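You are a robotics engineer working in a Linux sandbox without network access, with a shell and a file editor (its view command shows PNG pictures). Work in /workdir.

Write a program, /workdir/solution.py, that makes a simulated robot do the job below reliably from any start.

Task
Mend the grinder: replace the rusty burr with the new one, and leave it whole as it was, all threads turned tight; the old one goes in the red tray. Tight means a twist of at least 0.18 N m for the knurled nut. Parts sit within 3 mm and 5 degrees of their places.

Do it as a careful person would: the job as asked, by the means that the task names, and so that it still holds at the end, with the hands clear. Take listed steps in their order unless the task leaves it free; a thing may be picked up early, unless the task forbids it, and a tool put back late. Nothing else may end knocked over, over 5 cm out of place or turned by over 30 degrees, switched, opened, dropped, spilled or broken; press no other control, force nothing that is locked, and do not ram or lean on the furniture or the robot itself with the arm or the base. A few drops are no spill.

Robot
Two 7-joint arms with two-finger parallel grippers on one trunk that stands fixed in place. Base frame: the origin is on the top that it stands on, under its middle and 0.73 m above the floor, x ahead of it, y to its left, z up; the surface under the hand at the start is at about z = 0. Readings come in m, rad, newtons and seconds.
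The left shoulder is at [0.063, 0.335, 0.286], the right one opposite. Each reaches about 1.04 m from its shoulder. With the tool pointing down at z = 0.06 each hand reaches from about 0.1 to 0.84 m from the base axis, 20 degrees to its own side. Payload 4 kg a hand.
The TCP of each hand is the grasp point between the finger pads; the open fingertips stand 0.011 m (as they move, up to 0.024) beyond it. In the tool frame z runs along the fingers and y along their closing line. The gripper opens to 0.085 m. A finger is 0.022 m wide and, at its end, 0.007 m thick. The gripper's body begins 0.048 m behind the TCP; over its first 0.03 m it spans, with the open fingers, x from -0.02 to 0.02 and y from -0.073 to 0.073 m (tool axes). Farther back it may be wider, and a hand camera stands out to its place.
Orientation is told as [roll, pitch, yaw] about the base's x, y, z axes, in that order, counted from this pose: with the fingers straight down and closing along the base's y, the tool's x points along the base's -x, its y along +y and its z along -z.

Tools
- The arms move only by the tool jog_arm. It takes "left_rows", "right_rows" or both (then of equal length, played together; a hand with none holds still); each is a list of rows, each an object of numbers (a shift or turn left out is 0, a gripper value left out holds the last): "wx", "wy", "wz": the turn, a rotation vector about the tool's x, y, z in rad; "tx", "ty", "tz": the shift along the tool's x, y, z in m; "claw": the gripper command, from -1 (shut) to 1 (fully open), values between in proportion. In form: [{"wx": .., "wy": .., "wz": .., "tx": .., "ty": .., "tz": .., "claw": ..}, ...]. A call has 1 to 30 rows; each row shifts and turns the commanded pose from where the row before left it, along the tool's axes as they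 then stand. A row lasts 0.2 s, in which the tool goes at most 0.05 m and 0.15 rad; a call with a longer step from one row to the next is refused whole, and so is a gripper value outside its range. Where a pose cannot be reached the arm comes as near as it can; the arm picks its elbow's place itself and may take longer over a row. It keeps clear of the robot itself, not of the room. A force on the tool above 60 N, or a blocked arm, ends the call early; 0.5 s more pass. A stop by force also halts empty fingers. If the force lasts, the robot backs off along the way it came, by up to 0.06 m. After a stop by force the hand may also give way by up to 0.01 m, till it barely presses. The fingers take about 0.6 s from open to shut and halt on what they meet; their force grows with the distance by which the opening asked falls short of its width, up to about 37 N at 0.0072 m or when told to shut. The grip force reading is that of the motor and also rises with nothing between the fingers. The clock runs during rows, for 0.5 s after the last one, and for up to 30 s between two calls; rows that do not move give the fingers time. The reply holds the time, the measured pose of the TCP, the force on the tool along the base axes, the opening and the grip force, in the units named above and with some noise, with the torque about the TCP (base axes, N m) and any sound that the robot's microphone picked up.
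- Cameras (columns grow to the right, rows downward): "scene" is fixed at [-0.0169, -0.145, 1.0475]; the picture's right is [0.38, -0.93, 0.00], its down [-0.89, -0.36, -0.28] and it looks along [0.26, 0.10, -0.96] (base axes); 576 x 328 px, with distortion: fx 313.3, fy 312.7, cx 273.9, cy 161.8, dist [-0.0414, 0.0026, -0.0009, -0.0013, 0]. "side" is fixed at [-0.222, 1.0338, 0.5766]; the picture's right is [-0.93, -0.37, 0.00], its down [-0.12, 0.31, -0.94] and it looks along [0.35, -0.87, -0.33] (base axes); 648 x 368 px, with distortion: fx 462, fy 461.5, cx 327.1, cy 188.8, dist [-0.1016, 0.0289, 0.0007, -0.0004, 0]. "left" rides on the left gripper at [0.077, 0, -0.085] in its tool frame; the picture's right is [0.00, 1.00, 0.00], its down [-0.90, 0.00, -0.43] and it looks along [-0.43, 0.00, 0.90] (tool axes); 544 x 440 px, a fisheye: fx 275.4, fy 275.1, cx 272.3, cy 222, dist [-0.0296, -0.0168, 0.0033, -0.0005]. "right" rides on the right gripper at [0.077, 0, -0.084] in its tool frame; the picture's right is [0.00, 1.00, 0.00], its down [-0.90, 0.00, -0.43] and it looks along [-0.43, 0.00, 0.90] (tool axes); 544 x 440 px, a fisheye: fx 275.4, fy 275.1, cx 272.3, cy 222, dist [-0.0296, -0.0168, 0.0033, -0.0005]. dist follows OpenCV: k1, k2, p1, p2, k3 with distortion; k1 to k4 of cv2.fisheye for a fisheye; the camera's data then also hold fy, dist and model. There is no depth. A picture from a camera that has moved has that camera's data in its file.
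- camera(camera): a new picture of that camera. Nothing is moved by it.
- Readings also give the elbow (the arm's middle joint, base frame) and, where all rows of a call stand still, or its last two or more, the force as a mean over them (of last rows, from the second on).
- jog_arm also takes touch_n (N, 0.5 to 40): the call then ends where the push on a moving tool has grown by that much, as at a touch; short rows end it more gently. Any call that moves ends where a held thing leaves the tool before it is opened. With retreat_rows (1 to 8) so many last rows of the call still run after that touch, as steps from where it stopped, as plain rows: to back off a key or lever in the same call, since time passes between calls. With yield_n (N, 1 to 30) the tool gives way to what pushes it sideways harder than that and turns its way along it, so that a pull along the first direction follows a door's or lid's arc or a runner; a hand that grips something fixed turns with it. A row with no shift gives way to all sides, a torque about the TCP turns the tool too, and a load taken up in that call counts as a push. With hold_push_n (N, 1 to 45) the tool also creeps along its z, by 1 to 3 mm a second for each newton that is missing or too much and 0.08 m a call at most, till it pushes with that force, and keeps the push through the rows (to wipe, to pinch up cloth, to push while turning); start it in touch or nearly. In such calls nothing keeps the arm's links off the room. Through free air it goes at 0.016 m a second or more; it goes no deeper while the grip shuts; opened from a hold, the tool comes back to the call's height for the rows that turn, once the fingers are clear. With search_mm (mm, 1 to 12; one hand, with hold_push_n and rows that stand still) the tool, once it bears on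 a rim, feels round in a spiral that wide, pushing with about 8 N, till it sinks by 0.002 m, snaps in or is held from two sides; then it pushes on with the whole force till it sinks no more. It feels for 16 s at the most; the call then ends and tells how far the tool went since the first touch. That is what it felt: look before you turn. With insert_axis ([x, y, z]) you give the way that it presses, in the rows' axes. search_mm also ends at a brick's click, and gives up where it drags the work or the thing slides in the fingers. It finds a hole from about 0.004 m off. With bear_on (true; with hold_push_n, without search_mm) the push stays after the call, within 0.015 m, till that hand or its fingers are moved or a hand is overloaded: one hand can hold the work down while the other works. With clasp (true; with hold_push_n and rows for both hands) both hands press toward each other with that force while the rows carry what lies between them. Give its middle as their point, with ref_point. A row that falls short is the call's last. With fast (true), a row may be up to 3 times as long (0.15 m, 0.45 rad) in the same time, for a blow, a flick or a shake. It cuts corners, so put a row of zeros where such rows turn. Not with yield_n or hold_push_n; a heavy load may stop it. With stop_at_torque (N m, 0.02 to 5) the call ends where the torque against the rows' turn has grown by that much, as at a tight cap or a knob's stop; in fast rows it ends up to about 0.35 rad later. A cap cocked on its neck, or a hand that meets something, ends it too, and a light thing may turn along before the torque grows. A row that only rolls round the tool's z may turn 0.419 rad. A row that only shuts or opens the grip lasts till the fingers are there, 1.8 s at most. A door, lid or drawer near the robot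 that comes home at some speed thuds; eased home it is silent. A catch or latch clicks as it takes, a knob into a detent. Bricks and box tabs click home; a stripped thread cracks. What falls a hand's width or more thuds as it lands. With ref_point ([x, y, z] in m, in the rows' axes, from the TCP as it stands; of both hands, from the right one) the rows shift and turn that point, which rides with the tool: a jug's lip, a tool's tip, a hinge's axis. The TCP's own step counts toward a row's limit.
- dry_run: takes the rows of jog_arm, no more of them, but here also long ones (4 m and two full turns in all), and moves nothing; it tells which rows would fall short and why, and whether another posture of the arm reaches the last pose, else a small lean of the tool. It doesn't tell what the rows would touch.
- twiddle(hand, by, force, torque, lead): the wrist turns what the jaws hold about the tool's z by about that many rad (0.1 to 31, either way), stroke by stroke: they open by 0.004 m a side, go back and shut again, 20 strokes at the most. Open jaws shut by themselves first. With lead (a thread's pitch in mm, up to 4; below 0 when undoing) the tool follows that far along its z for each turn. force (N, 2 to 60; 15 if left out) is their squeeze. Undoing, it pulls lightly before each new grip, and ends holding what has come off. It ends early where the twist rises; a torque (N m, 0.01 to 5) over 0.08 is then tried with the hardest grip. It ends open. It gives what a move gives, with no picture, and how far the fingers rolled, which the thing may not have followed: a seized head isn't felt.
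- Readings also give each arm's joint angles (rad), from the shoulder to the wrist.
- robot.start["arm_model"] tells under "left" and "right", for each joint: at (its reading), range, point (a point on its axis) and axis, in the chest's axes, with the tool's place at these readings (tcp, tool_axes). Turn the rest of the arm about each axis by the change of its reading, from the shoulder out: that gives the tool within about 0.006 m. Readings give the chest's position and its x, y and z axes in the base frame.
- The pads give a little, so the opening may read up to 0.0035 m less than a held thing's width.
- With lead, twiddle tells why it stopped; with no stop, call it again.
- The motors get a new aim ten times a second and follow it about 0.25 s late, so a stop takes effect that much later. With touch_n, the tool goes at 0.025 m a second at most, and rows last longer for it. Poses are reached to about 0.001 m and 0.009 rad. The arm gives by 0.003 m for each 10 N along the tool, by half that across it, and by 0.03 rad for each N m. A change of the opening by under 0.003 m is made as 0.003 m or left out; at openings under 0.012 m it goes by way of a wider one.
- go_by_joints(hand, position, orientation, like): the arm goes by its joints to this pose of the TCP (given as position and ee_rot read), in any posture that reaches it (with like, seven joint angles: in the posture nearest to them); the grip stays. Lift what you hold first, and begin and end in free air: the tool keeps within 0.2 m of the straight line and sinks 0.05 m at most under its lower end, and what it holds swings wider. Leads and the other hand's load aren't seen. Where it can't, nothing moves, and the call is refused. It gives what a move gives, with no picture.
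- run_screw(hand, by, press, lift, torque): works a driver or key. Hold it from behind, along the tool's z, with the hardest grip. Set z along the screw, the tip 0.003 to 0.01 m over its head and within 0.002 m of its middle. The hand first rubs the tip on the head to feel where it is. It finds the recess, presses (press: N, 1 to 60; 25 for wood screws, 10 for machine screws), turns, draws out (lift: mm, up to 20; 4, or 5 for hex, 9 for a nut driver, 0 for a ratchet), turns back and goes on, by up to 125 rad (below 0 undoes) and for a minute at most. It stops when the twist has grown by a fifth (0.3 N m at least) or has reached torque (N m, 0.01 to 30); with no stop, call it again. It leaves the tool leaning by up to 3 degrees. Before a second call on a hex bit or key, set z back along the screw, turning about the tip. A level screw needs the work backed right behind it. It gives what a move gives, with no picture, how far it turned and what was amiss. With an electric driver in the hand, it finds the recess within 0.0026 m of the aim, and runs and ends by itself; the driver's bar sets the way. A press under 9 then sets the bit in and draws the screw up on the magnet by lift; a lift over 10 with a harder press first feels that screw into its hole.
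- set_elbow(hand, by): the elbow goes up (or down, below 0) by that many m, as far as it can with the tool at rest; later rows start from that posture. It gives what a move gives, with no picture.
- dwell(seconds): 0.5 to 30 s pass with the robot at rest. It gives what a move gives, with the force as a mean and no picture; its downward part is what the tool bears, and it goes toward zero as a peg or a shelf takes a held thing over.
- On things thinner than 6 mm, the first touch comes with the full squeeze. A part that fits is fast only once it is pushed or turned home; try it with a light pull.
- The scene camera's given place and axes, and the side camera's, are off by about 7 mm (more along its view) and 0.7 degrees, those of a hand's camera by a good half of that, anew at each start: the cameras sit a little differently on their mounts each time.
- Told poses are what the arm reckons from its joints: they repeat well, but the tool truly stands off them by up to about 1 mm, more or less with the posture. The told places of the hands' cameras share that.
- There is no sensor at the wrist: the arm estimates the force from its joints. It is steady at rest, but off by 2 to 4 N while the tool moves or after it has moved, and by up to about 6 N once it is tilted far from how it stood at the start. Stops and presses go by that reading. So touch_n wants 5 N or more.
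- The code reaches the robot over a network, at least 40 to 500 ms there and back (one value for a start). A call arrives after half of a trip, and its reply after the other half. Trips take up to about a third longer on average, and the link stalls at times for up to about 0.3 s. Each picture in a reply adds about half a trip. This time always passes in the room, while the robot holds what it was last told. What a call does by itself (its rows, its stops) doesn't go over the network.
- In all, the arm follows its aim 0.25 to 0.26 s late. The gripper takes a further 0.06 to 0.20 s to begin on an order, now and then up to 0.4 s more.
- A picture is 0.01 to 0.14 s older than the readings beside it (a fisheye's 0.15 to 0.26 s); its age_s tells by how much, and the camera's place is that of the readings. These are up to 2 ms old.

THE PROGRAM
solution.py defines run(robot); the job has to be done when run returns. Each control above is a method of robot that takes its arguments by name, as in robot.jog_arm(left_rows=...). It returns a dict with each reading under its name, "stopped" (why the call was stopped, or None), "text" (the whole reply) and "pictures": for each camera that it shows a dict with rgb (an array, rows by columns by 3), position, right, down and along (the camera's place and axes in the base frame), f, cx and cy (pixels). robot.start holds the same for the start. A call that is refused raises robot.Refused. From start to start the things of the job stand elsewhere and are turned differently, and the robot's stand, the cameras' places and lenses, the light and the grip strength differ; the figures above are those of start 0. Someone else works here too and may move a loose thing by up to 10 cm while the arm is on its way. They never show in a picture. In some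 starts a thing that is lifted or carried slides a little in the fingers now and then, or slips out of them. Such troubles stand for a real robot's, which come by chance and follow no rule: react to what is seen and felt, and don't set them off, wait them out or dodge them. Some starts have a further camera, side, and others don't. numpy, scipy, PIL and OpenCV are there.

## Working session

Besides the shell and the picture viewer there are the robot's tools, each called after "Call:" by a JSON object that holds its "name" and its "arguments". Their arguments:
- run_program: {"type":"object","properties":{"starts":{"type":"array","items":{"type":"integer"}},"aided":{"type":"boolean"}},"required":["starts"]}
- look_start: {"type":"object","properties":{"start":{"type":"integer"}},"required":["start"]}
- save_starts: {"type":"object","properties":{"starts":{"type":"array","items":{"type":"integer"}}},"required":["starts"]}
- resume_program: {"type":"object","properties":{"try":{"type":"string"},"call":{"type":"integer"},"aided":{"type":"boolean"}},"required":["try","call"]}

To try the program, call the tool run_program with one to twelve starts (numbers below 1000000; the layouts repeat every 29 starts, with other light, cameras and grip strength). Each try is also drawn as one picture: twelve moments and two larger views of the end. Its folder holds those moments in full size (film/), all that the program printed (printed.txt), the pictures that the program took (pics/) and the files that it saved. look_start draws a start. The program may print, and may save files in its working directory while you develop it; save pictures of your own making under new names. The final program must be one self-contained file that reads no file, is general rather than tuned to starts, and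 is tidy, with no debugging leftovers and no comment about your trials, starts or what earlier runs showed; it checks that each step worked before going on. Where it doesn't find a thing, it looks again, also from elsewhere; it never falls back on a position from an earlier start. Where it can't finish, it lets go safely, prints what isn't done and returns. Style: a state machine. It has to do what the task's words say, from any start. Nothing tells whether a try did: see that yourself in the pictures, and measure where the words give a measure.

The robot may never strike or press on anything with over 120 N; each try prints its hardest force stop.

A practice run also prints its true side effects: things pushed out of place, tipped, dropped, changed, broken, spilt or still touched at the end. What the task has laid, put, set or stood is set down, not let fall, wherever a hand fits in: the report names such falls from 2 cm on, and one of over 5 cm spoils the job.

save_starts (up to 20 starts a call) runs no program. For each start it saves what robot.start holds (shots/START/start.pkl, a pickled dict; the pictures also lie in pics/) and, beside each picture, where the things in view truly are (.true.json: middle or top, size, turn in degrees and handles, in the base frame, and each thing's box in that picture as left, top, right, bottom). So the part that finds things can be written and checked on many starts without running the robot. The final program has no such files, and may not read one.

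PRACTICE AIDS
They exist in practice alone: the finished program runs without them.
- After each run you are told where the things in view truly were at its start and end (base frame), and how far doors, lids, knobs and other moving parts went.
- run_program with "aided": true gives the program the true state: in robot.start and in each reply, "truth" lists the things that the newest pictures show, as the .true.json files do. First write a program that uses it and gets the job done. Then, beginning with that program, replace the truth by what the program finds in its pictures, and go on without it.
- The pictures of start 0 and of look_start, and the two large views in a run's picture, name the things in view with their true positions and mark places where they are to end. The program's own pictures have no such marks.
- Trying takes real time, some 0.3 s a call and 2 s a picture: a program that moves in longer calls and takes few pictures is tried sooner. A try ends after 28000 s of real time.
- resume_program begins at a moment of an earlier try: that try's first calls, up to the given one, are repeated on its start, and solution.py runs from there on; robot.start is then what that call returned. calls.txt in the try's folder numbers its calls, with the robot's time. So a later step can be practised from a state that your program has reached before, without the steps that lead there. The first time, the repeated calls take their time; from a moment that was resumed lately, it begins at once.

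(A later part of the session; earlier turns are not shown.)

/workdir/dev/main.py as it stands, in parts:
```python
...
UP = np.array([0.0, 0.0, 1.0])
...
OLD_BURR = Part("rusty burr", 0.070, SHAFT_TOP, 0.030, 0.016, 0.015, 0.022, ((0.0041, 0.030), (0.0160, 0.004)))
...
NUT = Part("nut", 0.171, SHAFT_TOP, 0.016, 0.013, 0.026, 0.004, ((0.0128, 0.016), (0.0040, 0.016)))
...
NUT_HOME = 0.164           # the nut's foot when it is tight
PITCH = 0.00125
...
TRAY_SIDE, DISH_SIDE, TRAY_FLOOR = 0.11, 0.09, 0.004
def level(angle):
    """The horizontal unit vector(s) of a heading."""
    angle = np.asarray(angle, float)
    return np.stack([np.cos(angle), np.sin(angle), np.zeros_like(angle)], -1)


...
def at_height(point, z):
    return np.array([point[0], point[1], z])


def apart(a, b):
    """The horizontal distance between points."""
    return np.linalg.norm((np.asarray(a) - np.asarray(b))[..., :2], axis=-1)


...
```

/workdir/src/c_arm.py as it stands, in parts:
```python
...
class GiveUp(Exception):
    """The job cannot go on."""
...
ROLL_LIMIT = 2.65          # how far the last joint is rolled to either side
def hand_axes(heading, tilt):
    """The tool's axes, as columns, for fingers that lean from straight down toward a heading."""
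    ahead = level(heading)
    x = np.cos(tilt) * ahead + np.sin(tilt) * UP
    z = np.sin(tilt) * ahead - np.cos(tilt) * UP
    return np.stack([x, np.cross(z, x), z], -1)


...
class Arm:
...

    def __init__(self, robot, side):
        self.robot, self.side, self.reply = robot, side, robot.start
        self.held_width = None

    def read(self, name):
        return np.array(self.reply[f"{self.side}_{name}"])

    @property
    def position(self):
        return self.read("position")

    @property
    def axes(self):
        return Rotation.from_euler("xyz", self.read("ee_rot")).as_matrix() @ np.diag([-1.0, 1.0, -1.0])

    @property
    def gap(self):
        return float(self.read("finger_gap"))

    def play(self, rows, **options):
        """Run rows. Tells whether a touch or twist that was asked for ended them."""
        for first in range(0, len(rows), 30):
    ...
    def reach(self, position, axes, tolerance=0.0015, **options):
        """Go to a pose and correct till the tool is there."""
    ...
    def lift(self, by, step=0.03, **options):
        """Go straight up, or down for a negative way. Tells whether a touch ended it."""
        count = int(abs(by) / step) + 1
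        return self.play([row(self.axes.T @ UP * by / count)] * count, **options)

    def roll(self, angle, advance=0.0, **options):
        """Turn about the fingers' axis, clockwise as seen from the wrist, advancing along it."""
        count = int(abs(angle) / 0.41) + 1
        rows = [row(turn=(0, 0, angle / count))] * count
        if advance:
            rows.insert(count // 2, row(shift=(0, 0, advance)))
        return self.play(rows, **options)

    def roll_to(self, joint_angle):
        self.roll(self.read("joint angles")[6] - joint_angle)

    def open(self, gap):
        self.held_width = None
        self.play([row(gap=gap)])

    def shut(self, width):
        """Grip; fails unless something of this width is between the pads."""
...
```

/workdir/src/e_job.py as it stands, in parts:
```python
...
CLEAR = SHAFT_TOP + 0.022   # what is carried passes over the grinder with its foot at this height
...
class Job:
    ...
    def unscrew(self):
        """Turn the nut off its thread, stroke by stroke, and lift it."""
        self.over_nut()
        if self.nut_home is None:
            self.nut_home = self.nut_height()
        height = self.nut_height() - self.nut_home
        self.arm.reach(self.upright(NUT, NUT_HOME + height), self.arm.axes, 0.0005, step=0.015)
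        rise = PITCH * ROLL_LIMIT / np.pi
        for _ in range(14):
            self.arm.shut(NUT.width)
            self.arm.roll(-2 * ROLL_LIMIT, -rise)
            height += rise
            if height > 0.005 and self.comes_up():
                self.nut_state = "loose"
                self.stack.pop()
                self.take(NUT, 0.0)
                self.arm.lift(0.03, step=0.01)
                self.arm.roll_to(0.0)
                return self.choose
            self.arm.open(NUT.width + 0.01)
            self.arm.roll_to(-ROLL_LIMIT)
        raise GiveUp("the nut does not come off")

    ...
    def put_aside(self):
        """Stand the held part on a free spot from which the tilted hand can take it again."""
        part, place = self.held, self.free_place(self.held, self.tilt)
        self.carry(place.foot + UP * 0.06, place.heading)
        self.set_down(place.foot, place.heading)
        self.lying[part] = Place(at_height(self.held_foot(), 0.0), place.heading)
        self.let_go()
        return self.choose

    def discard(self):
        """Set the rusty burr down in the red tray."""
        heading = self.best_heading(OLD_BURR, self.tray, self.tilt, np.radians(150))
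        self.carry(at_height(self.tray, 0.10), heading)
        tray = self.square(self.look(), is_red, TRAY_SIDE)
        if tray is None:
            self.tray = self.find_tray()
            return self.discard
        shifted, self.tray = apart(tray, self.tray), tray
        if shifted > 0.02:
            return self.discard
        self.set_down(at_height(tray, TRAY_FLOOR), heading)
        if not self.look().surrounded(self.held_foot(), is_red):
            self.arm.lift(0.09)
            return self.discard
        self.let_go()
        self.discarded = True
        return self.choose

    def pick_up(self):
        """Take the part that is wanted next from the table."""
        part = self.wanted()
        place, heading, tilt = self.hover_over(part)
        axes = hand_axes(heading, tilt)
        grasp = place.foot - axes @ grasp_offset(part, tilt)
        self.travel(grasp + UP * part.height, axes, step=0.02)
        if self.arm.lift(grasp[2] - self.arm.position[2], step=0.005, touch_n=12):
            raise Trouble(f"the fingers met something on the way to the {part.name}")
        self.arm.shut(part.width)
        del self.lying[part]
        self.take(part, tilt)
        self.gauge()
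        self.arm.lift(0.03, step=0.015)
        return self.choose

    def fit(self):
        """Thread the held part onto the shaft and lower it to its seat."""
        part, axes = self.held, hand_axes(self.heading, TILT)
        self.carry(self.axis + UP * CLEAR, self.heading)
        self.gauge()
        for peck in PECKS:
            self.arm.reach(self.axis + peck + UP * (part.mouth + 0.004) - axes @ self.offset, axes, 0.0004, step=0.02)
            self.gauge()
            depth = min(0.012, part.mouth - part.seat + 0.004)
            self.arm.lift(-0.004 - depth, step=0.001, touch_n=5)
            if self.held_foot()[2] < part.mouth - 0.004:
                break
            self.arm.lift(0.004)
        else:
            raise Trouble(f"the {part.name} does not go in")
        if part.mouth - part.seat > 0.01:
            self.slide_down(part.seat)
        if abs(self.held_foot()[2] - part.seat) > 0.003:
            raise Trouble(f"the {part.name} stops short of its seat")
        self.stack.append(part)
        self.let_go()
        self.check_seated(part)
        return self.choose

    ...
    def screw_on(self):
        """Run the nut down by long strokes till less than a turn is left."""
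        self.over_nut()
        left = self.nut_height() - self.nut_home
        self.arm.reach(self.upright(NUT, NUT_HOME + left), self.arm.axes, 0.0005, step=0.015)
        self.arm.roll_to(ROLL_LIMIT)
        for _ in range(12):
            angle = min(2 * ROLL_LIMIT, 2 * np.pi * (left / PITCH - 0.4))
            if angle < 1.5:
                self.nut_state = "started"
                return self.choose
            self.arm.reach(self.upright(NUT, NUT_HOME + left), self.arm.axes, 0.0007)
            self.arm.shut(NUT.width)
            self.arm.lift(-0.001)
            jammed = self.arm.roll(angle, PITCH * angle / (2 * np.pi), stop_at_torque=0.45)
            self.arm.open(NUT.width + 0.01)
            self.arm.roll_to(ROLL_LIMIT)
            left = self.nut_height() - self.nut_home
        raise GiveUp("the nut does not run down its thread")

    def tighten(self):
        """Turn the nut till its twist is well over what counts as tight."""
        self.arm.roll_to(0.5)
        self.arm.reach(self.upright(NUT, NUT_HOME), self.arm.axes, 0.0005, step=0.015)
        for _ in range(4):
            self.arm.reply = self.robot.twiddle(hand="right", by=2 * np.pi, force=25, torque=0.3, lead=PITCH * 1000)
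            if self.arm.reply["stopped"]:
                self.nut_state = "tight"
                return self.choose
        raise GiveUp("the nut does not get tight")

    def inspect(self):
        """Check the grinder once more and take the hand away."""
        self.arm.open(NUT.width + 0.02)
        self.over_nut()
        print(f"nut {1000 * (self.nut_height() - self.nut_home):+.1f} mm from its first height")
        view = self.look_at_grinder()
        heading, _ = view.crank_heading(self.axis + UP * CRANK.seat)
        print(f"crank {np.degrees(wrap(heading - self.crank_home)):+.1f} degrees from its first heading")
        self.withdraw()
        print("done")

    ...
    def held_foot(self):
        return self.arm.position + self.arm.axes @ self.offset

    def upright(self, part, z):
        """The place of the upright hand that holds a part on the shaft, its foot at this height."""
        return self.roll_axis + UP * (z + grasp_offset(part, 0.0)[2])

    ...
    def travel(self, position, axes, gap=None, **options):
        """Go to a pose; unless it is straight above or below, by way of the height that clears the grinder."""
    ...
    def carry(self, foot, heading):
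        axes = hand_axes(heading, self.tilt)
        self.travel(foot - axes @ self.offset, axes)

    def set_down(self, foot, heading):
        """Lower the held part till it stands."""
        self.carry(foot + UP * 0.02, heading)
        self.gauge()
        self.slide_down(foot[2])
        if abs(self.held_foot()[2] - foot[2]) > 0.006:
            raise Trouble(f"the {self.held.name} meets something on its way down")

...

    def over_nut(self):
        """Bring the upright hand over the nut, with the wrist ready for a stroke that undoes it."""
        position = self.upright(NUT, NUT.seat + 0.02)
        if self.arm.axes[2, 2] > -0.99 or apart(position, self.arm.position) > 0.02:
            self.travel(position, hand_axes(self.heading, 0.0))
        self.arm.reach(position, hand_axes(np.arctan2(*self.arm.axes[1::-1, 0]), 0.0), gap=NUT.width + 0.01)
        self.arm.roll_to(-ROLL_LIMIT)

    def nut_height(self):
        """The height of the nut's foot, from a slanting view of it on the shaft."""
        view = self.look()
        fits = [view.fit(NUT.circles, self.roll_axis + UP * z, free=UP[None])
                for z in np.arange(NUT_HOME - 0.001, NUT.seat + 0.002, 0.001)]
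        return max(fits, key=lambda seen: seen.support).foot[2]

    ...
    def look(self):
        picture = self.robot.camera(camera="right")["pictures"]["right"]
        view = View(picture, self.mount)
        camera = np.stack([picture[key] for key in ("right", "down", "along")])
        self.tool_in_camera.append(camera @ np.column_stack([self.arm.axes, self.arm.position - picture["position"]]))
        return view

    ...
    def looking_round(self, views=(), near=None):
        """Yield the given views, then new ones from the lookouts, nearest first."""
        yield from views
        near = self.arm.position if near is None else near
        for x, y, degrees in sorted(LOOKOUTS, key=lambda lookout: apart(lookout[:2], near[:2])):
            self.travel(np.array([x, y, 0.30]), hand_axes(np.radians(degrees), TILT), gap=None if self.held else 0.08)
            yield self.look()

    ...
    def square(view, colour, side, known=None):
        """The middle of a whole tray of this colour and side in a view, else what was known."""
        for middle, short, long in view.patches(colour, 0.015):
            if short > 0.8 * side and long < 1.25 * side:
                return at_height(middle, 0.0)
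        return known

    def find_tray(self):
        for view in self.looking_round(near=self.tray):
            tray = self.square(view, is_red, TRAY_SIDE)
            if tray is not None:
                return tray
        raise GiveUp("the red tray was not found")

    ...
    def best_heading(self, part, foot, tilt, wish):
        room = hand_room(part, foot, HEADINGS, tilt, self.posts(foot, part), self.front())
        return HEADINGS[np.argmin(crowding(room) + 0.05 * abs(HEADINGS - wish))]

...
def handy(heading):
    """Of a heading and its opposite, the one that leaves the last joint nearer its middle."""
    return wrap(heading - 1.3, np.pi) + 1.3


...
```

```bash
    return state[:6], axis + [*state[6:8], 0], axis + [*(state[6:8] + state[8:10]), 0]


def run(robot):
    job = Job(robot)
    try:
        job.run()
    except GiveUp as reason:
        print(f"not finished: {reason}")
        job.withdraw()
E
python - <<'E'
s=open('/workdir/src/b_view.py').read()
s=s.replace('''    def crank_heading(self, foot):''','''    def surrounded(self, foot, colour):
        """Whether a colour shows ahead of, behind and beside a place."""
        colours = self.sample(self.project(foot + 0.026 * level(np.arange(24) * np.pi / 12)[None]))
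        shown = colour(*np.moveaxis(colours, 2, 0))[0]
        return (shown & np.roll(shown, 12)).sum() >= 4

    def crank_heading(self, foot):''')
open('/workdir/src/b_view.py','w').write(s)
E
cat > /workdir/dev/dbg.py <<'E'


# ================= development wrapper =================
import pickle as _pk
_run=run
def _short(t):
    return ' | '.join(l for l in t.split('\n') if l and not l.startswith(('left_','right_','chest','time_s','right joints allow','left joints allow','truth')))[:420]
class _Proxy:
    def __init__(s,r):
        s._r=r; s.start=r.start; s.Refused=r.Refused; s.n=0; s.last=r.start; s.job=None; s.state=''; s.calls=0; s.T={}
    def __getattr__(s,name):
        f=getattr(s._r,name)
        def g(**k):
            o=f(**k); s.calls+=1
            if name=='camera':
                P=dict(o['pictures'][k['camera']]); j=s.job; s.n+=1
                rgb=P.pop('rgb'); tag=f'v{s.n:03d}'
                cv2.imwrite(tag+'.png',rgb[...,::-1])
                st=dict(state=s.state,held=j.held and j.held.name,mount=j.mount,axis=j.axis,roll_axis=j.roll_axis,offset=j.offset,stack=[p.name for p in j.stack])
                _pk.dump((P,{a:b for a,b in s.last.items() if a not in('pictures','truth')},o.get('truth'),st),open(tag+'.pkl','wb'))
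                ch=''
                for t in o.get('truth') or []:
                    c=t.get('centre') or t.get('top'); key=(tuple(c),t.get('yaw'),t.get('tilt'))
                    old=s.T.get(t['name'])
                    if old is not None and old!=key: ch+=f" {t['name']}{list(c)} y{t.get('yaw')} t{t.get('tilt')};"
                    s.T[t['name']]=key
                print(f'  #{s.calls} {tag}'+ch)
                return o
            if 'right_position' in o:
                s.last=o; rows=k.get('right_rows') or k.get('left_rows') or []
                ex={a:b for a,b in k.items() if not a.endswith('_rows')}
                e=np.degrees(o['right_ee_rot']).round(1)
                stp=o['stopped']; stp='' if not stp else ' TOUCH' if 'as much as was asked' in stp else ' STOP:'+_short(o['text'])
                print(f"  #{s.calls} {o['time_s']:.0f}s {name[:4]}{len(rows) or ''} {ex or ''} {(np.array(o['right_position'])*1e3).round(1).tolist()} {e.tolist()} F{o['right_contact_force']} Tz{o['right_ft_torque'][2]} g{o['right_finger_gap']*1e3:.1f} q{np.round(o['right_joint angles'],1)[[0,2,6]].tolist()}"+stp+(' >>'+_short(o['text']) if name=='twiddle' or (not stp and _short(o['text']) not in('','stopped: None','stopped: no')) else ''))
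            return o
        return g
def _wrap(cls,name,fmt):
    f=getattr(cls,name)
    def g(self,*a,**k):
        r=f(self,*a,**k); print('   .'+name,fmt(self,a,r)); return r
    g.__name__=name; setattr(cls,name,g)
def _mm(x): return (np.asarray(x)*1e3).round(1).tolist()
_wrap(View,'find',lambda s,a,r:f'r{a[0][0][0]} {_mm(r.foot)} su{r.support:.2f} x{r.size:.3f}')
_wrap(View,'crank_heading',lambda s,a,r:f'{np.degrees(r[0]):.1f} {r[1]:.0f}')
_wrap(Job,'gauge',lambda s,a,r:f'{_mm(s.offset-grasp_offset(s.held,s.tilt))}')
_wrap(Job,'nut_height',lambda s,a,r:f'{r*1e3:.2f}')
_wrap(Job,'free_place',lambda s,a,r:f'{_mm(r.foot)} {np.degrees(r.heading):.0f}')
def _state(name):
    f=getattr(Job,name)
    def g(self):
        self.robot.state=name
        print(f"== {name} held={self.held and self.held.name} top={self.stack[-1].name if self.stack else None} call {self.robot.calls}")
        _pk.dump({k:v for k,v in _plain(self).items()},open(f'job{self.robot.calls:04d}.pkl','wb'))
        return f(self)
    g.__name__=name; setattr(Job,name,g)
_PARTS={p.name:p for p in (OLD_BURR,*STACK)}
def _plain(j):
    d={k:v for k,v in j.__dict__.items() if k not in('robot','arm')}
    d['stack']=[p.name for p in j.stack]; d['held']=j.held and j.held.name
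    d['lying']={p.name:dict(v.__dict__) for p,v in j.lying.items()}
    return d
for _n in STATES_DBG: _state(_n)
_init=Job.__init__
def _i(self,robot):
    _init(self,robot); robot.job=self
    if RESUME is not None:
        d=_pk.loads(RESUME); d['stack']=[_PARTS[n] for n in d['stack']]; d['held']=_PARTS.get(d['held']); d['lying']={_PARTS[n]:Place(**v) for n,v in d['lying'].items()}
        self.__dict__.update(d); self.survey=self.choose
        if self.held: self.arm.held_width=self.held.width
Job.__init__=_i
def run(robot):
    _run(_Proxy(robot))
E
cat > /workdir/build.py <<'E'
import sys
src=''.join(open('/workdir/src/'+f).read() for f in ('a_head.py','b_view.py','c_arm.py','d_room.py','e_job.py'))
open('/workdir/dev/main.py','w').write(src)
a=sys.argv[1:]
if a and a[0]!='final':
    res=[x for x in a if x.endswith('.pkl')]; extra=[x for x in a if x.endswith('.py')]
    src+='\nRESUME=%r\n'%(open(res[0],'rb').read() if res else None)
    import re
    body=src.split('# ---- states')[1].split('# ---- steps')[0]
    src+='STATES_DBG=%r\n'%[n for n in re.findall(r'def (\w+)\(self\)',body) if n!='choose']
    src+=open('/workdir/dev/dbg.py').read()
    for e in extra: src+='\n'+open(e).read()
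open('/workdir/solution.py','w').write(src)
E
cd /workdir; python build.py dbg; cat > /tmp/t5.py <<'E'
import sys,pickle,glob,json,time; sys.path.insert(0,'/workdir/dev')
from main import *
class R: pass
for s in range(29):
    r=R(); r.start=pickle.load(open(f'/workdir/shots/{s}/start.pkl','rb')); j=Job(r)
    T={}
    for f in glob.glob(f'/workdir/shots/{s}/pics/*.true.json'):
        x=json.load(open(f))
        for t in (x if isinstance(x,list) else x.get('things',x.get('truth'))): T[t['name']]=t
    j.axis=at_height(T['knurled nut']['centre'],0); j.dish=at_height(T['new burr']['centre'],0); j.tray=at_height(T['scrap']['top'],0)
    j.crank_heading=np.radians(T['grinder crank']['yaw']); j.lying[NEW_BURR]=Place(at_height(j.dish,.004),1.4)
    j.heading=j.best_heading(RING,j.axis+UP*RING.seat,TILT,np.radians(110))
    rm=lambda p,f,h,t:hand_room(p,f,np.array([h]),t,j.posts(f,p),j.front())[0]*1e3
    out=f'{s:2d} G{(j.axis[:2]*100).round().astype(int)} h{np.degrees(j.heading):.0f}/{rm(RING,j.axis+UP*.07,j.heading,TILT):.0f}'
    t0=time.time()
    for p in (NUT,CRANK,LID,HOPPER,RING):
        j.stack.pop(); pl=j.free_place(p,0.0 if p in(NUT,CRANK) else TILT); j.lying[p]=pl
        out+=f' {p.name[:3]}{(pl.foot[:2]*100).round().astype(int)}{np.degrees(pl.heading):.0f}/{rm(p,pl.foot,pl.heading,TILT):.0f}'
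    h=j.best_heading(OLD_BURR,j.tray,TILT,np.radians(150)); out+=f' tray{np.degrees(h):.0f}/{rm(OLD_BURR,j.tray,h,TILT):.0f}'
    h,t=j.best_grasp(NEW_BURR,j.lying[NEW_BURR]); out+=f' new{np.degrees(h):.0f}/{rm(NEW_BURR,j.lying[NEW_BURR].foot,h,t):.0f} {t:.1f}'
    print(out)
print(time.time()-t0)
E
python /tmp/t5.py
```

```text
 0 G[32  8] h110/27 nut[25 -3]110/28 cra[19  1]120/26 lid[31 -9]105/29 hop[15 16]110/35 rin[19 -9]130/25 tray150/60 new80/40 0.7
 1 G[32 10] h105/26 nut[27  0]110/34 cra[19  6]115/26 lid[31 -8]105/29 hop[21 -6]125/28 rin[36 31]55/28 tray150/35 new80/32 0.7
 2 G[22  0] h115/27 nut[31 -8]100/33 cra[33 12]90/27 lid[ 15 -12]150/25 hop[ 31 -17]105/29 rin[34  0]85/18 tray150/52 new80/45 0.7
 3 G[32 -3] h110/26 nut[ 27 -14]110/25 cra[19 -9]130/24 lid[18  7]110/24 hop[ 33 -20]95/24 rin[28 13]60/26 tray150/50 new80/60 0.7
 4 G[21  0] h115/30 nut[31 -6]100/33 cra[33 12]85/24 lid[ 24 -12]120/30 hop[ 33 -17]95/24 rin[ 15 -11]145/26 tray150/47 new70/33 0.7
 5 G[30  8] h110/38 nut[25 -3]110/28 cra[18  3]120/27 lid[31 -9]105/29 hop[18 -8]135/32 rin[31 25]50/26 tray150/55 new80/36 0.7
 6 G[28  0] h110/57 nut[ 24 -11]120/32 cra[15 12]105/23 lid[ 33 -12]95/24 hop[15 -6]140/27 rin[33 15]105/13 tray145/27 new80/44 0.7
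 7 G[25  4] h110/61 nut[22 -8]125/34 cra[31 19]105/27 lid[31 -8]105/27 hop[15 15]90/24 rin[15 -6]140/29 tray150/52 new80/33 0.7
 8 G[32  2] h105/25 nut[27 -9]110/28 cra[18 10]110/27 lid[19 -5]130/25 hop[ 33 -15]95/24 rin[30 18]60/25 tray150/56 new80/51 0.7
 9 G[25  4] h110/66 nut[22 -8]125/41 cra[ 31 -14]105/29 lid[15 -5]140/24 hop[33 16]105/18 rin[ 16 -14]145/25 tray150/58 new75/31 0.7
10 G[26  0] h110/53 nut[ 33 -14]95/24 cra[16 15]90/28 lid[ 18 -11]140/26 hop[31 13]110/19 rin[ 25 -14]115/15 tray150/40 new80/41 0.7
11 G[32  0] h100/26 nut[ 27 -11]110/27 cra[18  9]110/31 lid[ 33 -17]95/24 hop[19 -6]130/26 rin[25 16]80/25 tray150/50 new80/55 0.7
12 G[23  1] h110/30 nut[33 -5]95/24 cra[ 28 -17]110/31 lid[31 16]105/29 hop[15 -9]145/26 rin[34  7]100/9 tray150/50 new80/34 0.7
13 G[28  5] h110/58 nut[24 -6]120/35 cra[15 15]105/23 lid[ 31 -11]105/29 hop[15 -2]135/27 rin[ 18 -12]140/25 tray150/61 new80/45 0.7
14 G[23  1] h115/42 nut[ 24 -12]135/38 cra[33 13]95/24 lid[33 -8]95/24 hop[ 15 -11]145/26 rin[ 30 -18]115/25 tray150/56 new80/25 0.7
15 G[32  5] h110/27 nut[27 -6]110/34 cra[19  0]120/24 lid[ 31 -14]105/29 hop[18 -9]135/27 rin[15 15]110/21 tray150/58 new80/59 0.7
16 G[29 10] h110/49 nut[22  0]115/32 cra[16  4]125/27 lid[31 -3]105/29 hop[31 31]105/31 rin[ 25 -11]115/27 tray150/59 new80/42 0.7
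17 G[25 12] h110/82 nut[21  0]120/37 cra[30 -6]105/41 lid[33 30]90/26 hop[21 -9]130/39 rin[36  6]60/19 tray150/55 new35/28 0.7
18 G[22  1] h115/36 nut[31 -6]100/33 cra[33 13]90/27 lid[ 24 -12]120/30 hop[ 31 -20]105/31 rin[ 15 -11]145/26 tray150/56 new80/40 0.7
19 G[28  5] h110/58 nut[24 -6]120/37 cra[18 -3]130/23 lid[ 31 -11]105/29 hop[15 12]110/19 rin[ 15 -11]145/25 tray150/61 new80/29 0.7
20 G[28 10] h110/53 nut[24 -2]115/39 cra[16  3]130/28 lid[33 -2]90/25 hop[ 28 -11]110/41 rin[16 -6]135/24 tray150/50 new80/32 0.7
21 G[25  4] h110/61 nut[22 -8]125/41 cra[ 31 -14]105/29 lid[31 19]105/26 hop[15 15]90/18 rin[15 -5]140/23 tray150/63 new80/40 0.7
22 G[31  6] h110/34 nut[24 -5]115/28 cra[18  0]125/27 lid[31 -9]105/29 hop[16 15]110/28 rin[ 21 -12]130/28 tray150/59 new75/25 0.7
23 G[23  1] h110/31 nut[ 22 -11]135/35 cra[ 31 -15]105/29 lid[34 12]85/18 hop[ 15 -14]150/30 rin[36  0]75/14 tray150/50 new65/30 0.7
24 G[29  6] h110/49 nut[25 -6]115/38 cra[18 -2]130/26 lid[ 31 -12]105/29 hop[15 13]110/30 rin[ 21 -14]130/27 tray150/50 new80/37 0.7
25 G[23  0] h115/41 nut[33 -6]95/24 cra[31 15]95/26 lid[ 25 -12]115/27 hop[ 15 -11]145/26 rin[ 31 -20]105/29 tray150/59 new80/49 0.7
26 G[33  6] h95/25 nut[27 -5]110/38 cra[18 12]100/25 lid[19  1]120/27 hop[ 33 -11]95/24 rin[19 -9]130/25 tray150/26 new80/37 0.7
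27 G[37  8] h90/27 nut[28  0]100/30 cra[22  6]110/30 lid[36 -5]90/32 hop[39 24]40/27 rin[27 -9]110/26 tray150/74 new80/49 0.7
28 G[22  0] h115/27 nut[31 -8]100/33 cra[31 13]100/30 lid[ 15 -12]150/24 hop[22 15]130/25 rin[ 24 -12]120/21 tray150/51 new80/42 0.7
2.395920753479004
```

```bash
cd /workdir && python - <<'E'
import re
p='/workdir/src/e_job.py'; s=open(p).read()
def rep(a,b,n=1):
    global s
    assert s.count(a)>=1,a
    s=s.replace(a,b)
rep('''        self.over_nut()
        if self.nut_home is None:
            self.nut_home = self.nut_height()
        height = self.nut_height() - self.nut_home
        self.arm.reach(self.upright(NUT, NUT_HOME + height), self.arm.axes, 0.0005, step=0.015)
        rise''','''        self.round_nut(NUT_HOME)
        height = self.nut_height()
        self.nut_home = self.nut_home or height
        height -= self.nut_home
        rise''')
a=s.index('        self.over_nut()\n        left ='); b=s.index('        raise GiveUp("the nut does not run down')
s=s[:a]+'''        self.round_nut(NUT.seat)
        for _ in range(12):
            left = self.nut_height() - self.nut_home
            angle = min(2 * ROLL_LIMIT, 2 * np.pi * (left / PITCH - 0.5))
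            if angle < 1.0:
                self.nut_state = "started"
                return self.choose
            self.arm.roll_to(angle - ROLL_LIMIT)
            self.arm.reach(self.upright(NUT, NUT_HOME + left), self.arm.plumb, 0.0007)
            self.arm.shut(NUT.width)
            self.arm.lift(-0.001)
            self.arm.roll(angle, PITCH * angle / (2 * np.pi), stop_at_torque=0.45)
            self.arm.open(NUT.width + 0.01)
'''+s[b:]
rep('self.arm.reach(self.upright(NUT, NUT_HOME), self.arm.axes, 0.0005, step=0.015)','self.arm.reach(self.upright(NUT, NUT_HOME), self.arm.plumb, 0.0005, step=0.015)')
rep('''        self.arm.open(NUT.width + 0.02)
        self.over_nut()
''','''        self.round_nut(NUT_HOME)
''')
a=s.index('    def over_nut'); b=s.index('    def nut_height')
s=s[:a]+'''    def round_nut(self, z):
        """Set the open, upright fingers round the nut, with the wrist rolled to its clockwise end."""
        if self.arm.axes[2, 2] > -0.99 or apart(self.axis, self.arm.position) > 0.005:
            self.travel(self.upright(NUT, CLEAR), hand_axes(handy(self.heading), 0.0))
        self.arm.open(NUT.width + 0.01)
        self.arm.roll_to(-ROLL_LIMIT)
        self.arm.reach(self.upright(NUT, z), self.arm.plumb, 0.0005, step=0.015)

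'''+s[b:]
rep('''        self.carry(at_height(self.tray, 0.10), heading)
        tray = self.square(self.look(), is_red, TRAY_SIDE)
        if tray is None:
            self.tray = self.find_tray()
            return self.discard
        shifted, self.tray = apart(tray, self.tray), tray
        if shifted > 0.02:
            return self.discard
        self.set_down(at_height(tray, TRAY_FLOOR), heading)
''','''        self.carry(at_height(self.tray - 0.08 * level(heading), CLEAR), heading)
        self.tray = self.find_tray()
        heading = self.best_heading(OLD_BURR, self.tray, self.tilt, heading)
        self.set_down(at_height(self.tray, TRAY_FLOOR), heading)
''')
rep("for view in self.looking_round(near=self.tray):","for view in self.looking_round([self.look()], self.tray):")
rep("        self.carry(place.foot + UP * 0.06, place.heading)\n","")
rep("self.travel(grasp + UP * part.height, axes, step=0.02)","self.travel(grasp + UP * (part.height - part.hold + 0.006), axes, step=0.02)")
rep("if self.held_foot()[2] < part.mouth - 0.004:","if self.held_foot()[2] < part.mouth - 0.003:")
open(p,'w').write(s)
p='/workdir/src/c_arm.py'; s=open(p).read()
rep('''    @property
    def gap(self):''','''    @property
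    def plumb(self):
        """The present axes, set straight down."""
        return hand_axes(np.arctan2(self.axes[1, 0], self.axes[0, 0]), 0.0)

    @property
    def gap(self):''')
open(p,'w').write(s)
E
python build.py dbg; python -m pyflakes dev/main.py 2>&1 | head; python -c "
import ast;ast.parse(open('solution.py').read())"
```

```text
python3.13: No module named pyflakes
```

Call:
{"name": "run_program", "arguments": {"starts": [5,3], "aided": true}}

```text
start 5: the program ran to its end; ended at 905 s after 579 calls; force stops 0; side effects: none; picture: runs/009_start5/film.png
truly, at the start (base frame, m): iron spice grinder middle [0.303, 0.082, 0.089], turned 114.0 degrees; new burr middle [0.19, 0.285, 0.019], turned -89.0 degrees; ring burr middle [0.303, 0.082, 0.082], turned 114.0 degrees; brass hopper middle [0.303, 0.082, 0.112], turned 114.0 degrees; hopper lid middle [0.303, 0.082, 0.14], turned 114.0 degrees; grinder crank middle [0.287, 0.116, 0.17], turned 114.0 degrees; knurled nut middle [0.303, 0.082, 0.172], turned 114.0 degrees; scrap top [0.203, -0.273, 0.004], turned -111.0 degrees; grinder leaflet middle [0.547, -0.028, 0.303], turned -91.0 degrees; coffee mill drawer middle [0.59, 0.243, 0.214], slid to -0.0 (shut 0.0, open 0.07); coffee mill middle [0.59, 0.27, 0.253], turned 0.0 degrees; coffee mill crank middle [0.648, 0.27, 0.358], turned to -0.0 degrees (shut 0.0, open 360.0); pepper mill crank middle [0.585, 0.51, 0.314], turned to 0.0 degrees (shut 0.0, open 360.0); blue spares dish middle [0.19, 0.285, 0.006], turned -89.0 degrees; pepper mill middle [0.55, 0.51, 0.23], turned 0.0 degrees; sponge middle [0.72, 0.17, 0.186], turned 170.0 degrees
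truly, at the end (base frame, m): iron spice grinder middle [0.302, 0.082, 0.089], turned 114.0 degrees; new burr middle [0.302, 0.082, 0.085], turned -49.0 degrees; ring burr middle [0.302, 0.082, 0.082], turned 114.0 degrees; brass hopper middle [0.302, 0.082, 0.112], turned 114.0 degrees; hopper lid middle [0.302, 0.082, 0.14], turned 114.0 degrees; grinder crank middle [0.288, 0.116, 0.17], turned 113.0 degrees; knurled nut middle [0.302, 0.082, 0.172], turned -158.0 degrees; rusty burr middle [0.2, -0.275, 0.019], turned 154.0 degrees; scrap top [0.203, -0.273, 0.004], turned -111.0 degrees; grinder leaflet middle [0.547, -0.028, 0.303], turned -91.0 degrees; pepper mill crank middle [0.585, 0.51, 0.314], turned to 0.0 degrees (shut 0.0, open 360.0); pepper mill middle [0.55, 0.51, 0.23], turned 0.0 degrees; blue spares dish middle [0.19, 0.285, 0.006], turned -89.0 degrees; coffee mill drawer middle [0.59, 0.243, 0.214], slid to -0.0 (shut 0.0, open 0.07); coffee mill middle [0.59, 0.27, 0.253], turned 0.0 degrees; coffee mill crank middle [0.648, 0.27, 0.358], turned to -0.0 degrees (shut 0.0, open 360.0)
truly, parts that move: coffee mill drawer slides from 0 (shut) to 70 (open) mm: -0 at the start, -0 to -0 on the way, -0 at the end; coffee mill crank turns from 0 (shut) to 360 (open) degrees: -0 at the start, -0 to -0 on the way, -0 at the end; pepper mill crank turns from 0 (shut) to 360 (open) degrees: 0 at the start, 0 to 0 on the way, 0 at the end
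122 rad)
  #567 891s jog_1  [302.9, 76.6, 225.1] [7.8, 9.9, 2.5] F[1.7, -3.6, 1.7] Tz-0.11 g35.7 q[1.6, 1.9, -3.1]
  #568 892s jog_2  [302.5, 75.9, 224.1] [11.3, 5.7, 26.8] F[2.3, -1.0, 1.1] Tz-0.02 g35.7 q[1.7, 1.7, -2.7]
  #569 894s jog_4  [302.3, 82.0, 192.4] [0.1, -0.2, 26.5] F[1.3, 0.5, -0.1] Tz0.0 g35.7 q[1.8, 1.8, -2.8]
  #570 v076
   .nut_height 163.13
nut -0.5 mm from its first height
  #571 896s jog_1  [301.9, 81.8, 228.0] [0.1, -0.1, 26.5] F[0.1, -2.4, -0.3] Tz-0.1 g35.7 q[1.8, 1.8, -2.8]
  #572 897s jog_14  [302.5, 80.4, 226.6] [7.0, 9.2, 4.5] F[1.6, -4.1, 0.1] Tz-0.06 g59.5 q[1.6, 1.9, -3.1] >>right hand out of reach, approached as far as the arm can: row 4 (row 4: joint 6, 7 at its end (1 is at the shoulder); short by 0.001 m and 0.105 rad)
  #573 898s jog_11  [302.8, 80.5, 225.5] [7.5, 9.4, 4.2] F[1.3, -1.9, 0.2] Tz0.06 g59.5 q[1.6, 1.9, -3.1] >>right hand out of reach, approached as far as the arm can: row 1 (row 1: joint 6, 7 at its end (1 is at the shoulder); short by 0.001 m and 0.122 rad)
  #574 899s jog_8  [302.0, 79.0, 225.7] [7.5, 9.4, 3.7] F[1.5, -2.9, 0.2] Tz0.03 g59.5 q[1.6, 1.9, -3.1] >>right hand out of reach, approached as far as the arm can: row 1 (row 1: joint 6, 7 at its end (1 is at the shoulder); short by 0.001 m and 0.122 rad)
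  #575 900s jog_8  [302.0, 79.0, 225.8] [7.5, 9.4, 3.7] F[1.6, -2.8, 0.3] Tz0.03 g59.5 q[1.6, 1.9, -3.1] >>right hand out of reach, approached as far as the arm can: row 1 (row 1: joint 6, 7 at its end (1 is at the shoulder); short by 0.001 m and 0.122 rad)
  #576 901s jog_8  [302.5, 78.1, 224.5] [8.0, 9.6, 3.3] F[2.9, -2.4, 0.9] Tz-0.03 g59.5 q[1.6, 1.9, -3.1] >>right hand out of reach, approached as far as the arm can: row 1 (row 1: joint 6, 7 at its end (1 is at the shoulder); short by 0.001 m and 0.122 rad)
  #577 902s jog_8  [302.3, 76.5, 224.5] [8.1, 10.1, 3.0] F[2.5, -2.0, -1.3] Tz-0.09 g59.5 q[1.6, 1.9, -3.1] >>right hand out of reach, approached as far as the arm can: row 1 (row 1: joint 6, 7 at its end (1 is at the shoulder); short by 0.001 m and 0.122 rad)
inspect: the arm does not get to its pose
not finished: too many setbacks
  #578 904s jog_1  [302.4, 76.6, 224.3] [8.1, 10.1, 3.0] F[2.4, -1.9, -1.4] Tz-0.09 g59.5 q[1.6, 1.9, -3.1]
  #579 904s jog_4  [302.7, 75.4, 235.6] [8.1, 10.1, 3.0] F[0.5, -1.9, -0.1] Tz-0.2 g59.5 q[1.6, 1.9, -3.1] >>right hand out of reach, approached as far as the arm can: row 1 (row 1: joint 6, 7 at its end (1 is at the shoulder); short by 0.013 m and 0.0 rad)

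start 3: the program ran to its end; ended at 148 s after 153 calls; force stops 0; side effects: none; picture: runs/009_start3/film.png
truly, at the start (base frame, m): iron spice grinder middle [0.318, -0.028, 0.089], turned 107.0 degrees; new burr middle [0.224, 0.248, 0.019], turned -105.0 degrees; ring burr middle [0.318, -0.028, 0.082], turned 107.0 degrees; brass hopper middle [0.318, -0.028, 0.112], turned 107.0 degrees; hopper lid middle [0.318, -0.028, 0.14], turned 107.0 degrees; grinder crank middle [0.306, 0.008, 0.17], turned 107.0 degrees; knurled nut middle [0.318, -0.028, 0.172], turned 107.0 degrees; scrap top [0.209, -0.283, 0.004], turned -108.0 degrees; grinder leaflet middle [0.549, -0.026, 0.303], turned -90.0 degrees; coffee mill crank middle [0.648, 0.27, 0.358], turned to -0.0 degrees (shut 0.0, open 360.0); coffee mill drawer middle [0.59, 0.243, 0.214], slid to -0.0 (shut 0.0, open 0.07); coffee mill middle [0.59, 0.27, 0.253], turned 0.0 degrees; red tray middle [0.209, -0.283, 0.011], turned -108.0 degrees
truly, at the end (base frame, m): iron spice grinder middle [0.318, -0.028, 0.089], turned 107.0 degrees; new burr middle [0.224, 0.248, 0.019], turned -105.0 degrees; ring burr middle [0.318, -0.028, 0.082], turned 107.0 degrees; brass hopper middle [0.318, -0.028, 0.112], turned 107.0 degrees; hopper lid middle [0.318, -0.028, 0.14], turned 107.0 degrees; grinder crank middle [0.306, 0.008, 0.17], turned 107.0 degrees; knurled nut middle [0.318, -0.028, 0.172], turned 107.0 degrees; scrap top [0.209, -0.283, 0.004], turned -108.0 degrees; grinder leaflet middle [0.549, -0.026, 0.303], turned -90.0 degrees; pepper mill crank middle [0.585, 0.51, 0.314], turned to 0.0 degrees (shut 0.0, open 360.0); pepper mill middle [0.55, 0.51, 0.23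], turned 0.0 degrees; coffee mill crank middle [0.648, 0.27, 0.358], turned to -0.0 degrees (shut 0.0, open 360.0); coffee mill drawer middle [0.59, 0.243, 0.214], slid to -0.0 (shut 0.0, open 0.07); coffee mill middle [0.59, 0.27, 0.253], turned 0.0 degrees; red tray middle [0.209, -0.283, 0.011], turned -108.0 degrees; blue spares dish middle [0.224, 0.248, 0.006], turned -105.0 degrees
truly, parts that move: coffee mill crank turns from 0 (shut) to 360 (open) degrees: -0 at the start, -0 to -0 on the way, -0 at the end; coffee mill drawer slides from 0 (shut) to 70 (open) mm: -0 at the start, -0 to -0 on the way, -0 at the end; pepper mill crank turns from 0 (shut) to 360 (open) degrees: 0 at the start, 0 to 0 on the way, 0 at the end
 1: joint 1 at its end (1 is at the shoulder); short by 0.016 m and 0.017 rad)
  #142 138s jog_2  [322.5, -28.3, 213.0] [-0.9, -1.1, 120.1] F[0.3, -0.2, -0.9] Tz-0.01 g36.4 q[3.1, 1.6, -2.7] >>right hand out of reach, approached as far as the arm can: row 1 (row 1: joint 1 at its end (1 is at the shoulder); short by 0.015 m and 0.017 rad)
unscrew: the arm does not get to its pose
== recover held=None top=nut call 142
  #143 139s jog_1  [322.4, -28.3, 213.0] [-1.1, -1.0, 120.0] F[1.4, -1.0, -0.1] Tz0.05 g48.4 q[3.1, 1.6, -2.7]
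  #144 140s jog_1  [322.3, -28.6, 227.3] [-1.2, -1.0, 120.0] F[0.7, 0.0, -1.5] Tz-0.13 g48.4 q[3.1, 1.6, -2.7]
== unscrew held=None top=nut call 144
  #145 141s jog_1  [322.3, -28.5, 227.1] [-1.1, -1.0, 120.0] F[0.6, 0.0, -1.5] Tz-0.14 g36.4 q[3.1, 1.6, -2.7]
  #146 142s jog_1  [322.3, -28.5, 227.2] [-1.2, -1.0, 123.7] F[0.4, -0.6, -1.3] Tz-0.1 g36.4 q[3.1, 1.6, -2.7]
  #147 143s jog_4  [320.4, -29.0, 215.4] [-1.0, -0.8, 123.6] F[0.0, 0.8, -0.6] Tz0.05 g36.4 q[3.1, 1.6, -2.6] >>right hand out of reach, approached as far as the arm can: row 2 (row 2: joint 1 at its end (1 is at the shoulder); short by 0.012 m and 0.017 rad)
  #148 144s jog_2  [321.3, -29.0, 214.4] [-1.0, -0.9, 123.5] F[0.0, 1.2, -0.3] Tz0.02 g36.4 q[3.1, 1.6, -2.6] >>right hand out of reach, approached as far as the arm can: row 1 (row 1: joint 1 at its end (1 is at the shoulder); short by 0.015 m and 0.017 rad)
  #149 144s jog_2  [321.3, -29.0, 212.5] [-1.1, -0.9, 123.1] F[0.1, 1.0, -0.5] Tz-0.05 g36.4 q[3.1, 1.7, -2.6] >>right hand out of reach, approached as far as the arm can: row 1 (row 1: joint 1 at its end (1 is at the shoulder); short by 0.015 m and 0.017 rad)
  #150 145s jog_2  [322.1, -28.8, 211.1] [-1.1, -0.9, 123.0] F[-0.3, 0.9, 0.0] Tz0.02 g36.4 q[3.1, 1.7, -2.6] >>right hand out of reach, approached as far as the arm can: row 1 (row 1: joint 1 at its end (1 is at the shoulder); short by 0.013 m and 0.017 rad)
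  #151 146s jog_2  [322.1, -29.2, 210.0] [-1.1, -0.9, 123.1] F[-0.8, 0.3, 0.0] Tz0.15 g36.4 q[3.1, 1.6, -2.6] >>right hand out of reach, approached as far as the arm can: row 1 (row 1: joint 1 at its end (1 is at the shoulder); short by 0.013 m and 0.017 rad)
unscrew: the arm does not get to its pose
not finished: too many setbacks
  #152 147s jog_1  [322.1, -29.1, 209.9] [-1.1, -0.9, 123.1] F[-0.8, 0.3, -0.2] Tz0.16 g50.4 q[3.1, 1.6, -2.6]
  #153 148s jog_4  [322.0, -29.6, 320.2] [-1.1, -0.9, 123.1] F[0.0, 0.7, -0.8] Tz-0.01 g50.4 q[3.0, 1.5, -2.5]
```

```bash
cd /workdir; ls -la --time-style=full-iso runs/009_start*/printed.txt runs/009_start*/v001.png; grep -vE "^  #[0-9]+ [0-9]+s" runs/009_start5/printed.txt | cut -c1-170 | head -150
```

```text
-rw-r--r-- 1 agent agent  30894 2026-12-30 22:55:00.389802569 +0000 runs/009_start3/printed.txt
-rw-r--r-- 1 agent agent 336225 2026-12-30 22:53:05.809009281 +0000 runs/009_start3/v001.png
-rw-r--r-- 1 agent agent  83383 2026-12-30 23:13:21.041238205 +0000 runs/009_start5/printed.txt
-rw-r--r-- 1 agent agent 394027 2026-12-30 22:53:05.777009280 +0000 runs/009_start5/v001.png
== survey held=None top=nut call 0
   .find r0.055 [298.0, 83.9, 0.0] su0.81 x1.021
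   .find r0.055 [298.0, 84.1, 0.0] su0.79 x1.020
== calibrate held=None top=nut call 1
  #3 v001
   .find r0.055 [303.2, 82.3, 0.0] su0.93 x1.016
  #5 v002
  #7 v003
  #9 v004
  #11 v005
  #13 v006
  #15 v007
   .find r0.055 [303.0, 82.0, 0.0] su0.90 x1.016
   .find r0.0128 [302.9, 81.1, 0.0] su0.78 x0.994
   .find r0.055 [303.2, 81.7, 0.0] su0.89 x1.019
   .find r0.0128 [303.1, 80.7, 0.0] su0.85 x0.983
   .find r0.055 [302.2, 84.8, 0.0] su0.65 x1.018
   .find r0.0128 [302.2, 83.3, 0.0] su0.83 x1.055
   .find r0.055 [302.3, 85.1, 0.0] su0.64 x1.018
   .find r0.0128 [302.7, 82.3, 0.0] su0.68 x1.064
   .find r0.055 [305.5, 82.1, 0.0] su0.67 x1.018
   .find r0.0128 [302.5, 81.3, 0.0] su0.76 x1.057
   .find r0.055 [303.0, 78.8, 0.0] su0.62 x1.018
   .find r0.0128 [302.3, 80.5, 0.0] su0.75 x1.043
camera mount [-0.2  0.2  6.9] mm, [-0.29 -0.13 -0.01] degrees, support 0.68
   .crank_heading 113.5 139
== unscrew held=None top=nut call 15
  #19 v008
   .nut_height 163.64
== put_aside held=nut top=crank call 59
   .free_place [255.0, -35.0, 0.0] 110
  #62 v009 iron spice grinder[0.302, 0.082, 0.089] y114.0 t0; ring burr[0.302, 0.082, 0.082] y114.0 t0; brass hopper[0.302, 0.082, 0.112] y114.0 t0; hopper lid[0.302, 0.0
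   .find r0.0128 [253.2, -34.2, 19.8] su0.77 x0.936
   .gauge [0.0, 0.0, 0.0]
== take_off held=None top=crank call 67
== put_aside held=crank top=lid call 74
   .free_place [180.0, 25.0, 0.0] 120
  #77 v010 ring burr[0.302, 0.081, 0.082] y114.0 t0; brass hopper[0.302, 0.081, 0.112] y114.0 t0; hopper lid[0.302, 0.081, 0.141] y114.0 t0; grinder crank[0.16, 0.057, 0.
   .find r0.0106 [179.8, 23.7, 20.0] su0.79 x1.064
   .gauge [0.0, 0.0, 0.0]
== take_off held=None top=lid call 82
  #86 v011 grinder crank[0.161, 0.057, 0.02] y121.0 t0;
   .find r0.055 [301.9, 81.7, 0.0] su0.99 x0.998
== put_aside held=lid top=hopper call 91
   .free_place [315.0, -95.0, 0.0] 105
  #94 v012 hopper lid[0.314, -0.094, 0.029] y109.0 t0;
   .find r0.026 [313.8, -94.7, 19.4] su0.94 x0.998
   .gauge [-0.1, -0.7, -0.1]
== take_off held=None top=hopper call 99
  #103 v013 hopper lid[0.315, -0.094, 0.01] y109.0 t0;
   .find r0.055 [302.0, 81.6, 0.0] su0.99 x0.997
== put_aside held=hopper top=ring burr call 109
   .free_place [315.0, 280.0, 0.0] 110
  #112 v014 brass hopper[0.315, 0.279, 0.044] y114.0 t0;
   .find r0.0262 [314.3, 278.5, 19.4] su0.83 x0.995
   .gauge [-0.3, -0.7, -0.3]
== take_off held=None top=ring burr call 117
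  #121 v015 brass hopper[0.315, 0.279, 0.025] y114.0 t0;
   .find r0.055 [302.1, 81.8, 0.0] su0.96 x0.998
== put_aside held=ring burr top=rusty burr call 127
   .free_place [180.0, -80.0, 0.0] 135
  #130 v016 ring burr[0.18, -0.081, 0.031] y139.0 t0;
   .find r0.022 [179.9, -81.5, 19.1] su0.90 x0.986
   .gauge [-0.5, -0.4, -0.5]
== take_off held=None top=rusty burr call 135
  #139 v017 ring burr[0.181, -0.081, 0.012] y139.0 t0;
   .find r0.055 [302.3, 81.9, 0.0] su0.97 x0.997
== discard held=rusty burr top=None call 144
  #146 v018 rusty burr[0.264, -0.316, 0.213] y154.0 t0;
  #149 v019 rusty burr[0.2, -0.274, 0.039] y154.0 t0;
   .find r0.0041 [199.0, -274.9, 23.9] su0.51 x0.981
   .gauge [0.0, 0.0, 0.0]
  #153 v020 rusty burr[0.2, -0.275, 0.019] y154.0 t0;
== pick_up held=None top=None call 155
  #159 v021
   .find r0.0079 [189.0, 284.8, 4.0] su0.99 x1.038
  #163 v022 new burr[0.189, 0.285, 0.019] y-89.0 t1;
   .find r0.0079 [188.4, 285.0, 3.4] su0.90 x1.019
   .gauge [0.5, -0.6, 0.4]
== fit held=new burr top=None call 164
  #167 v023 new burr[0.304, 0.083, 0.214] y-59.0 t1;
   .find r0.0079 [303.0, 82.7, 198.0] su0.82 x1.020
   .gauge [0.4, -0.5, 0.3]
  #170 v024 new burr[0.303, 0.082, 0.196] y-59.0 t1;
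   .find r0.0079 [302.2, 82.0, 180.6] su0.78 x1.026
   .gauge [0.4, -0.6, 0.3]
  #178 v025 new burr[0.302, 0.082, 0.085] y-49.0 t0;
   .find r0.055 [301.9, 81.8, 0.0] su0.96 x0.997
   .find r0.0079 [301.9, 81.9, 70.0] su0.69 x1.064
new burr is on, 0.2 mm off the axis
== pick_up held=None top=new burr call 178
  #182 v026
   .find r0.022 [180.3, -80.8, 0.0] su1.00 x0.985
  #186 v027 ring burr[0.181, -0.08, 0.012] y139.0 t0;
   .find r0.022 [180.6, -80.6, 0.8] su0.97 x0.982
   .gauge [0.2, -0.5, 0.1]
== fit held=ring burr top=new burr call 187
  #190 v028 ring burr[0.302, 0.082, 0.21] y114.0 t0;
   .find r0.022 [301.6, 82.0, 198.9] su0.94 x0.979
   .gauge [0.1, -0.5, 0.1]
  #196 v029 ring burr[0.303, 0.082, 0.091] y114.0 t0;
   .find r0.022 [302.4, 81.7, 80.2] su0.99 x0.983
   .gauge [0.2, -0.5, 0.2]
  #202 v030 ring burr[0.303, 0.082, 0.082] y114.0 t0;
   .find r0.055 [302.0, 81.9, 0.0] su0.96 x0.996
   .find r0.022 [302.5, 81.4, 70.0] su0.90 x1.001
ring burr is on, 0.5 mm off the axis
== pick_up held=None top=ring burr call 202
  #206 v031
   .find r0.0262 [315.0, 278.8, 0.0] su0.89 x1.006
  #210 v032
   .find r0.0262 [314.5, 278.9, -0.4] su0.82 x1.001
   .gauge [-0.3, -0.6, -0.2]
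== fit held=hopper top=ring burr call 211
  #214 v033 brass hopper[0.303, 0.083, 0.223] y114.0 t0;
   .find r0.0262 [303.2, 82.1, 197.5] su0.84 x1.002
   .gauge [-0.4, -0.8, -0.4]
  #216 v034 brass hopper[0.302, 0.082, 0.123] y114.0 t0;
   .find r0.0262 [301.8, 81.8, 97.8] su0.85 x1.001
   .gauge [-0.4, -0.5, -0.4]
  #222 v035 brass hopper[0.302, 0.082, 0.112] y114.0 t0;
   .find r0.055 [301.9, 81.7, 0.0] su0.94 x0.995
   .find r0.0262 [301.9, 81.9, 87.0] su0.99 x1.011
hopper is on, 0.2 mm off the axis
== pick_up held=None top=hopper call 222
  #226 v036
   .find r0.026 [314.5, -93.9, 0.0] su0.99 x1.009
  #230 v037
   .find r0.026 [314.8, -93.8, -1.1] su0.92 x1.007
   .gauge [0.7, -0.5, 0.6]
== fit held=lid top=hopper call 231
  #234 v038 hopper lid[0.303, 0.083, 0.209] y114.0 t0;
   .find r0.026 [302.2, 82.7, 198.5] su0.85 x1.005
   .gauge [0.6, -0.6, 0.5]
  #240 v039 hopper lid[0.303, 0.081, 0.191] y114.0 t0;
   .find r0.026 [302.3, 80.9, 181.0] su0.93 x1.004
   .gauge [0.6, -0.8, 0.5]
  #248 v040 hopper lid[0.302, 0.082, 0.141] y114.0 t0;
   .find r0.055 [302.1, 81.7, 0.0] su0.99 x0.996
   .find r0.026 [302.3, 81.5, 131.0] su0.75 x1.007
lid is on, 0.3 mm off the axis
== pick_up held=None top=lid call 248
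  #252 v041
   .find r0.0106 [179.3, 24.8, 0.0] su0.92 x1.070
   .crank_heading 120.8 137
  #256 v042 grinder crank[0.16, 0.057, 0.02] y120.0 t0;
   .find r0.0106 [178.8, 24.3, 1.0] su0.86 x1.035
   .gauge [-1.1, -0.7, -1.0]
== fit held=crank top=lid call 257
  #260 v043 grinder crank[0.291, 0.118, 0.219] y110.0 t0;
```

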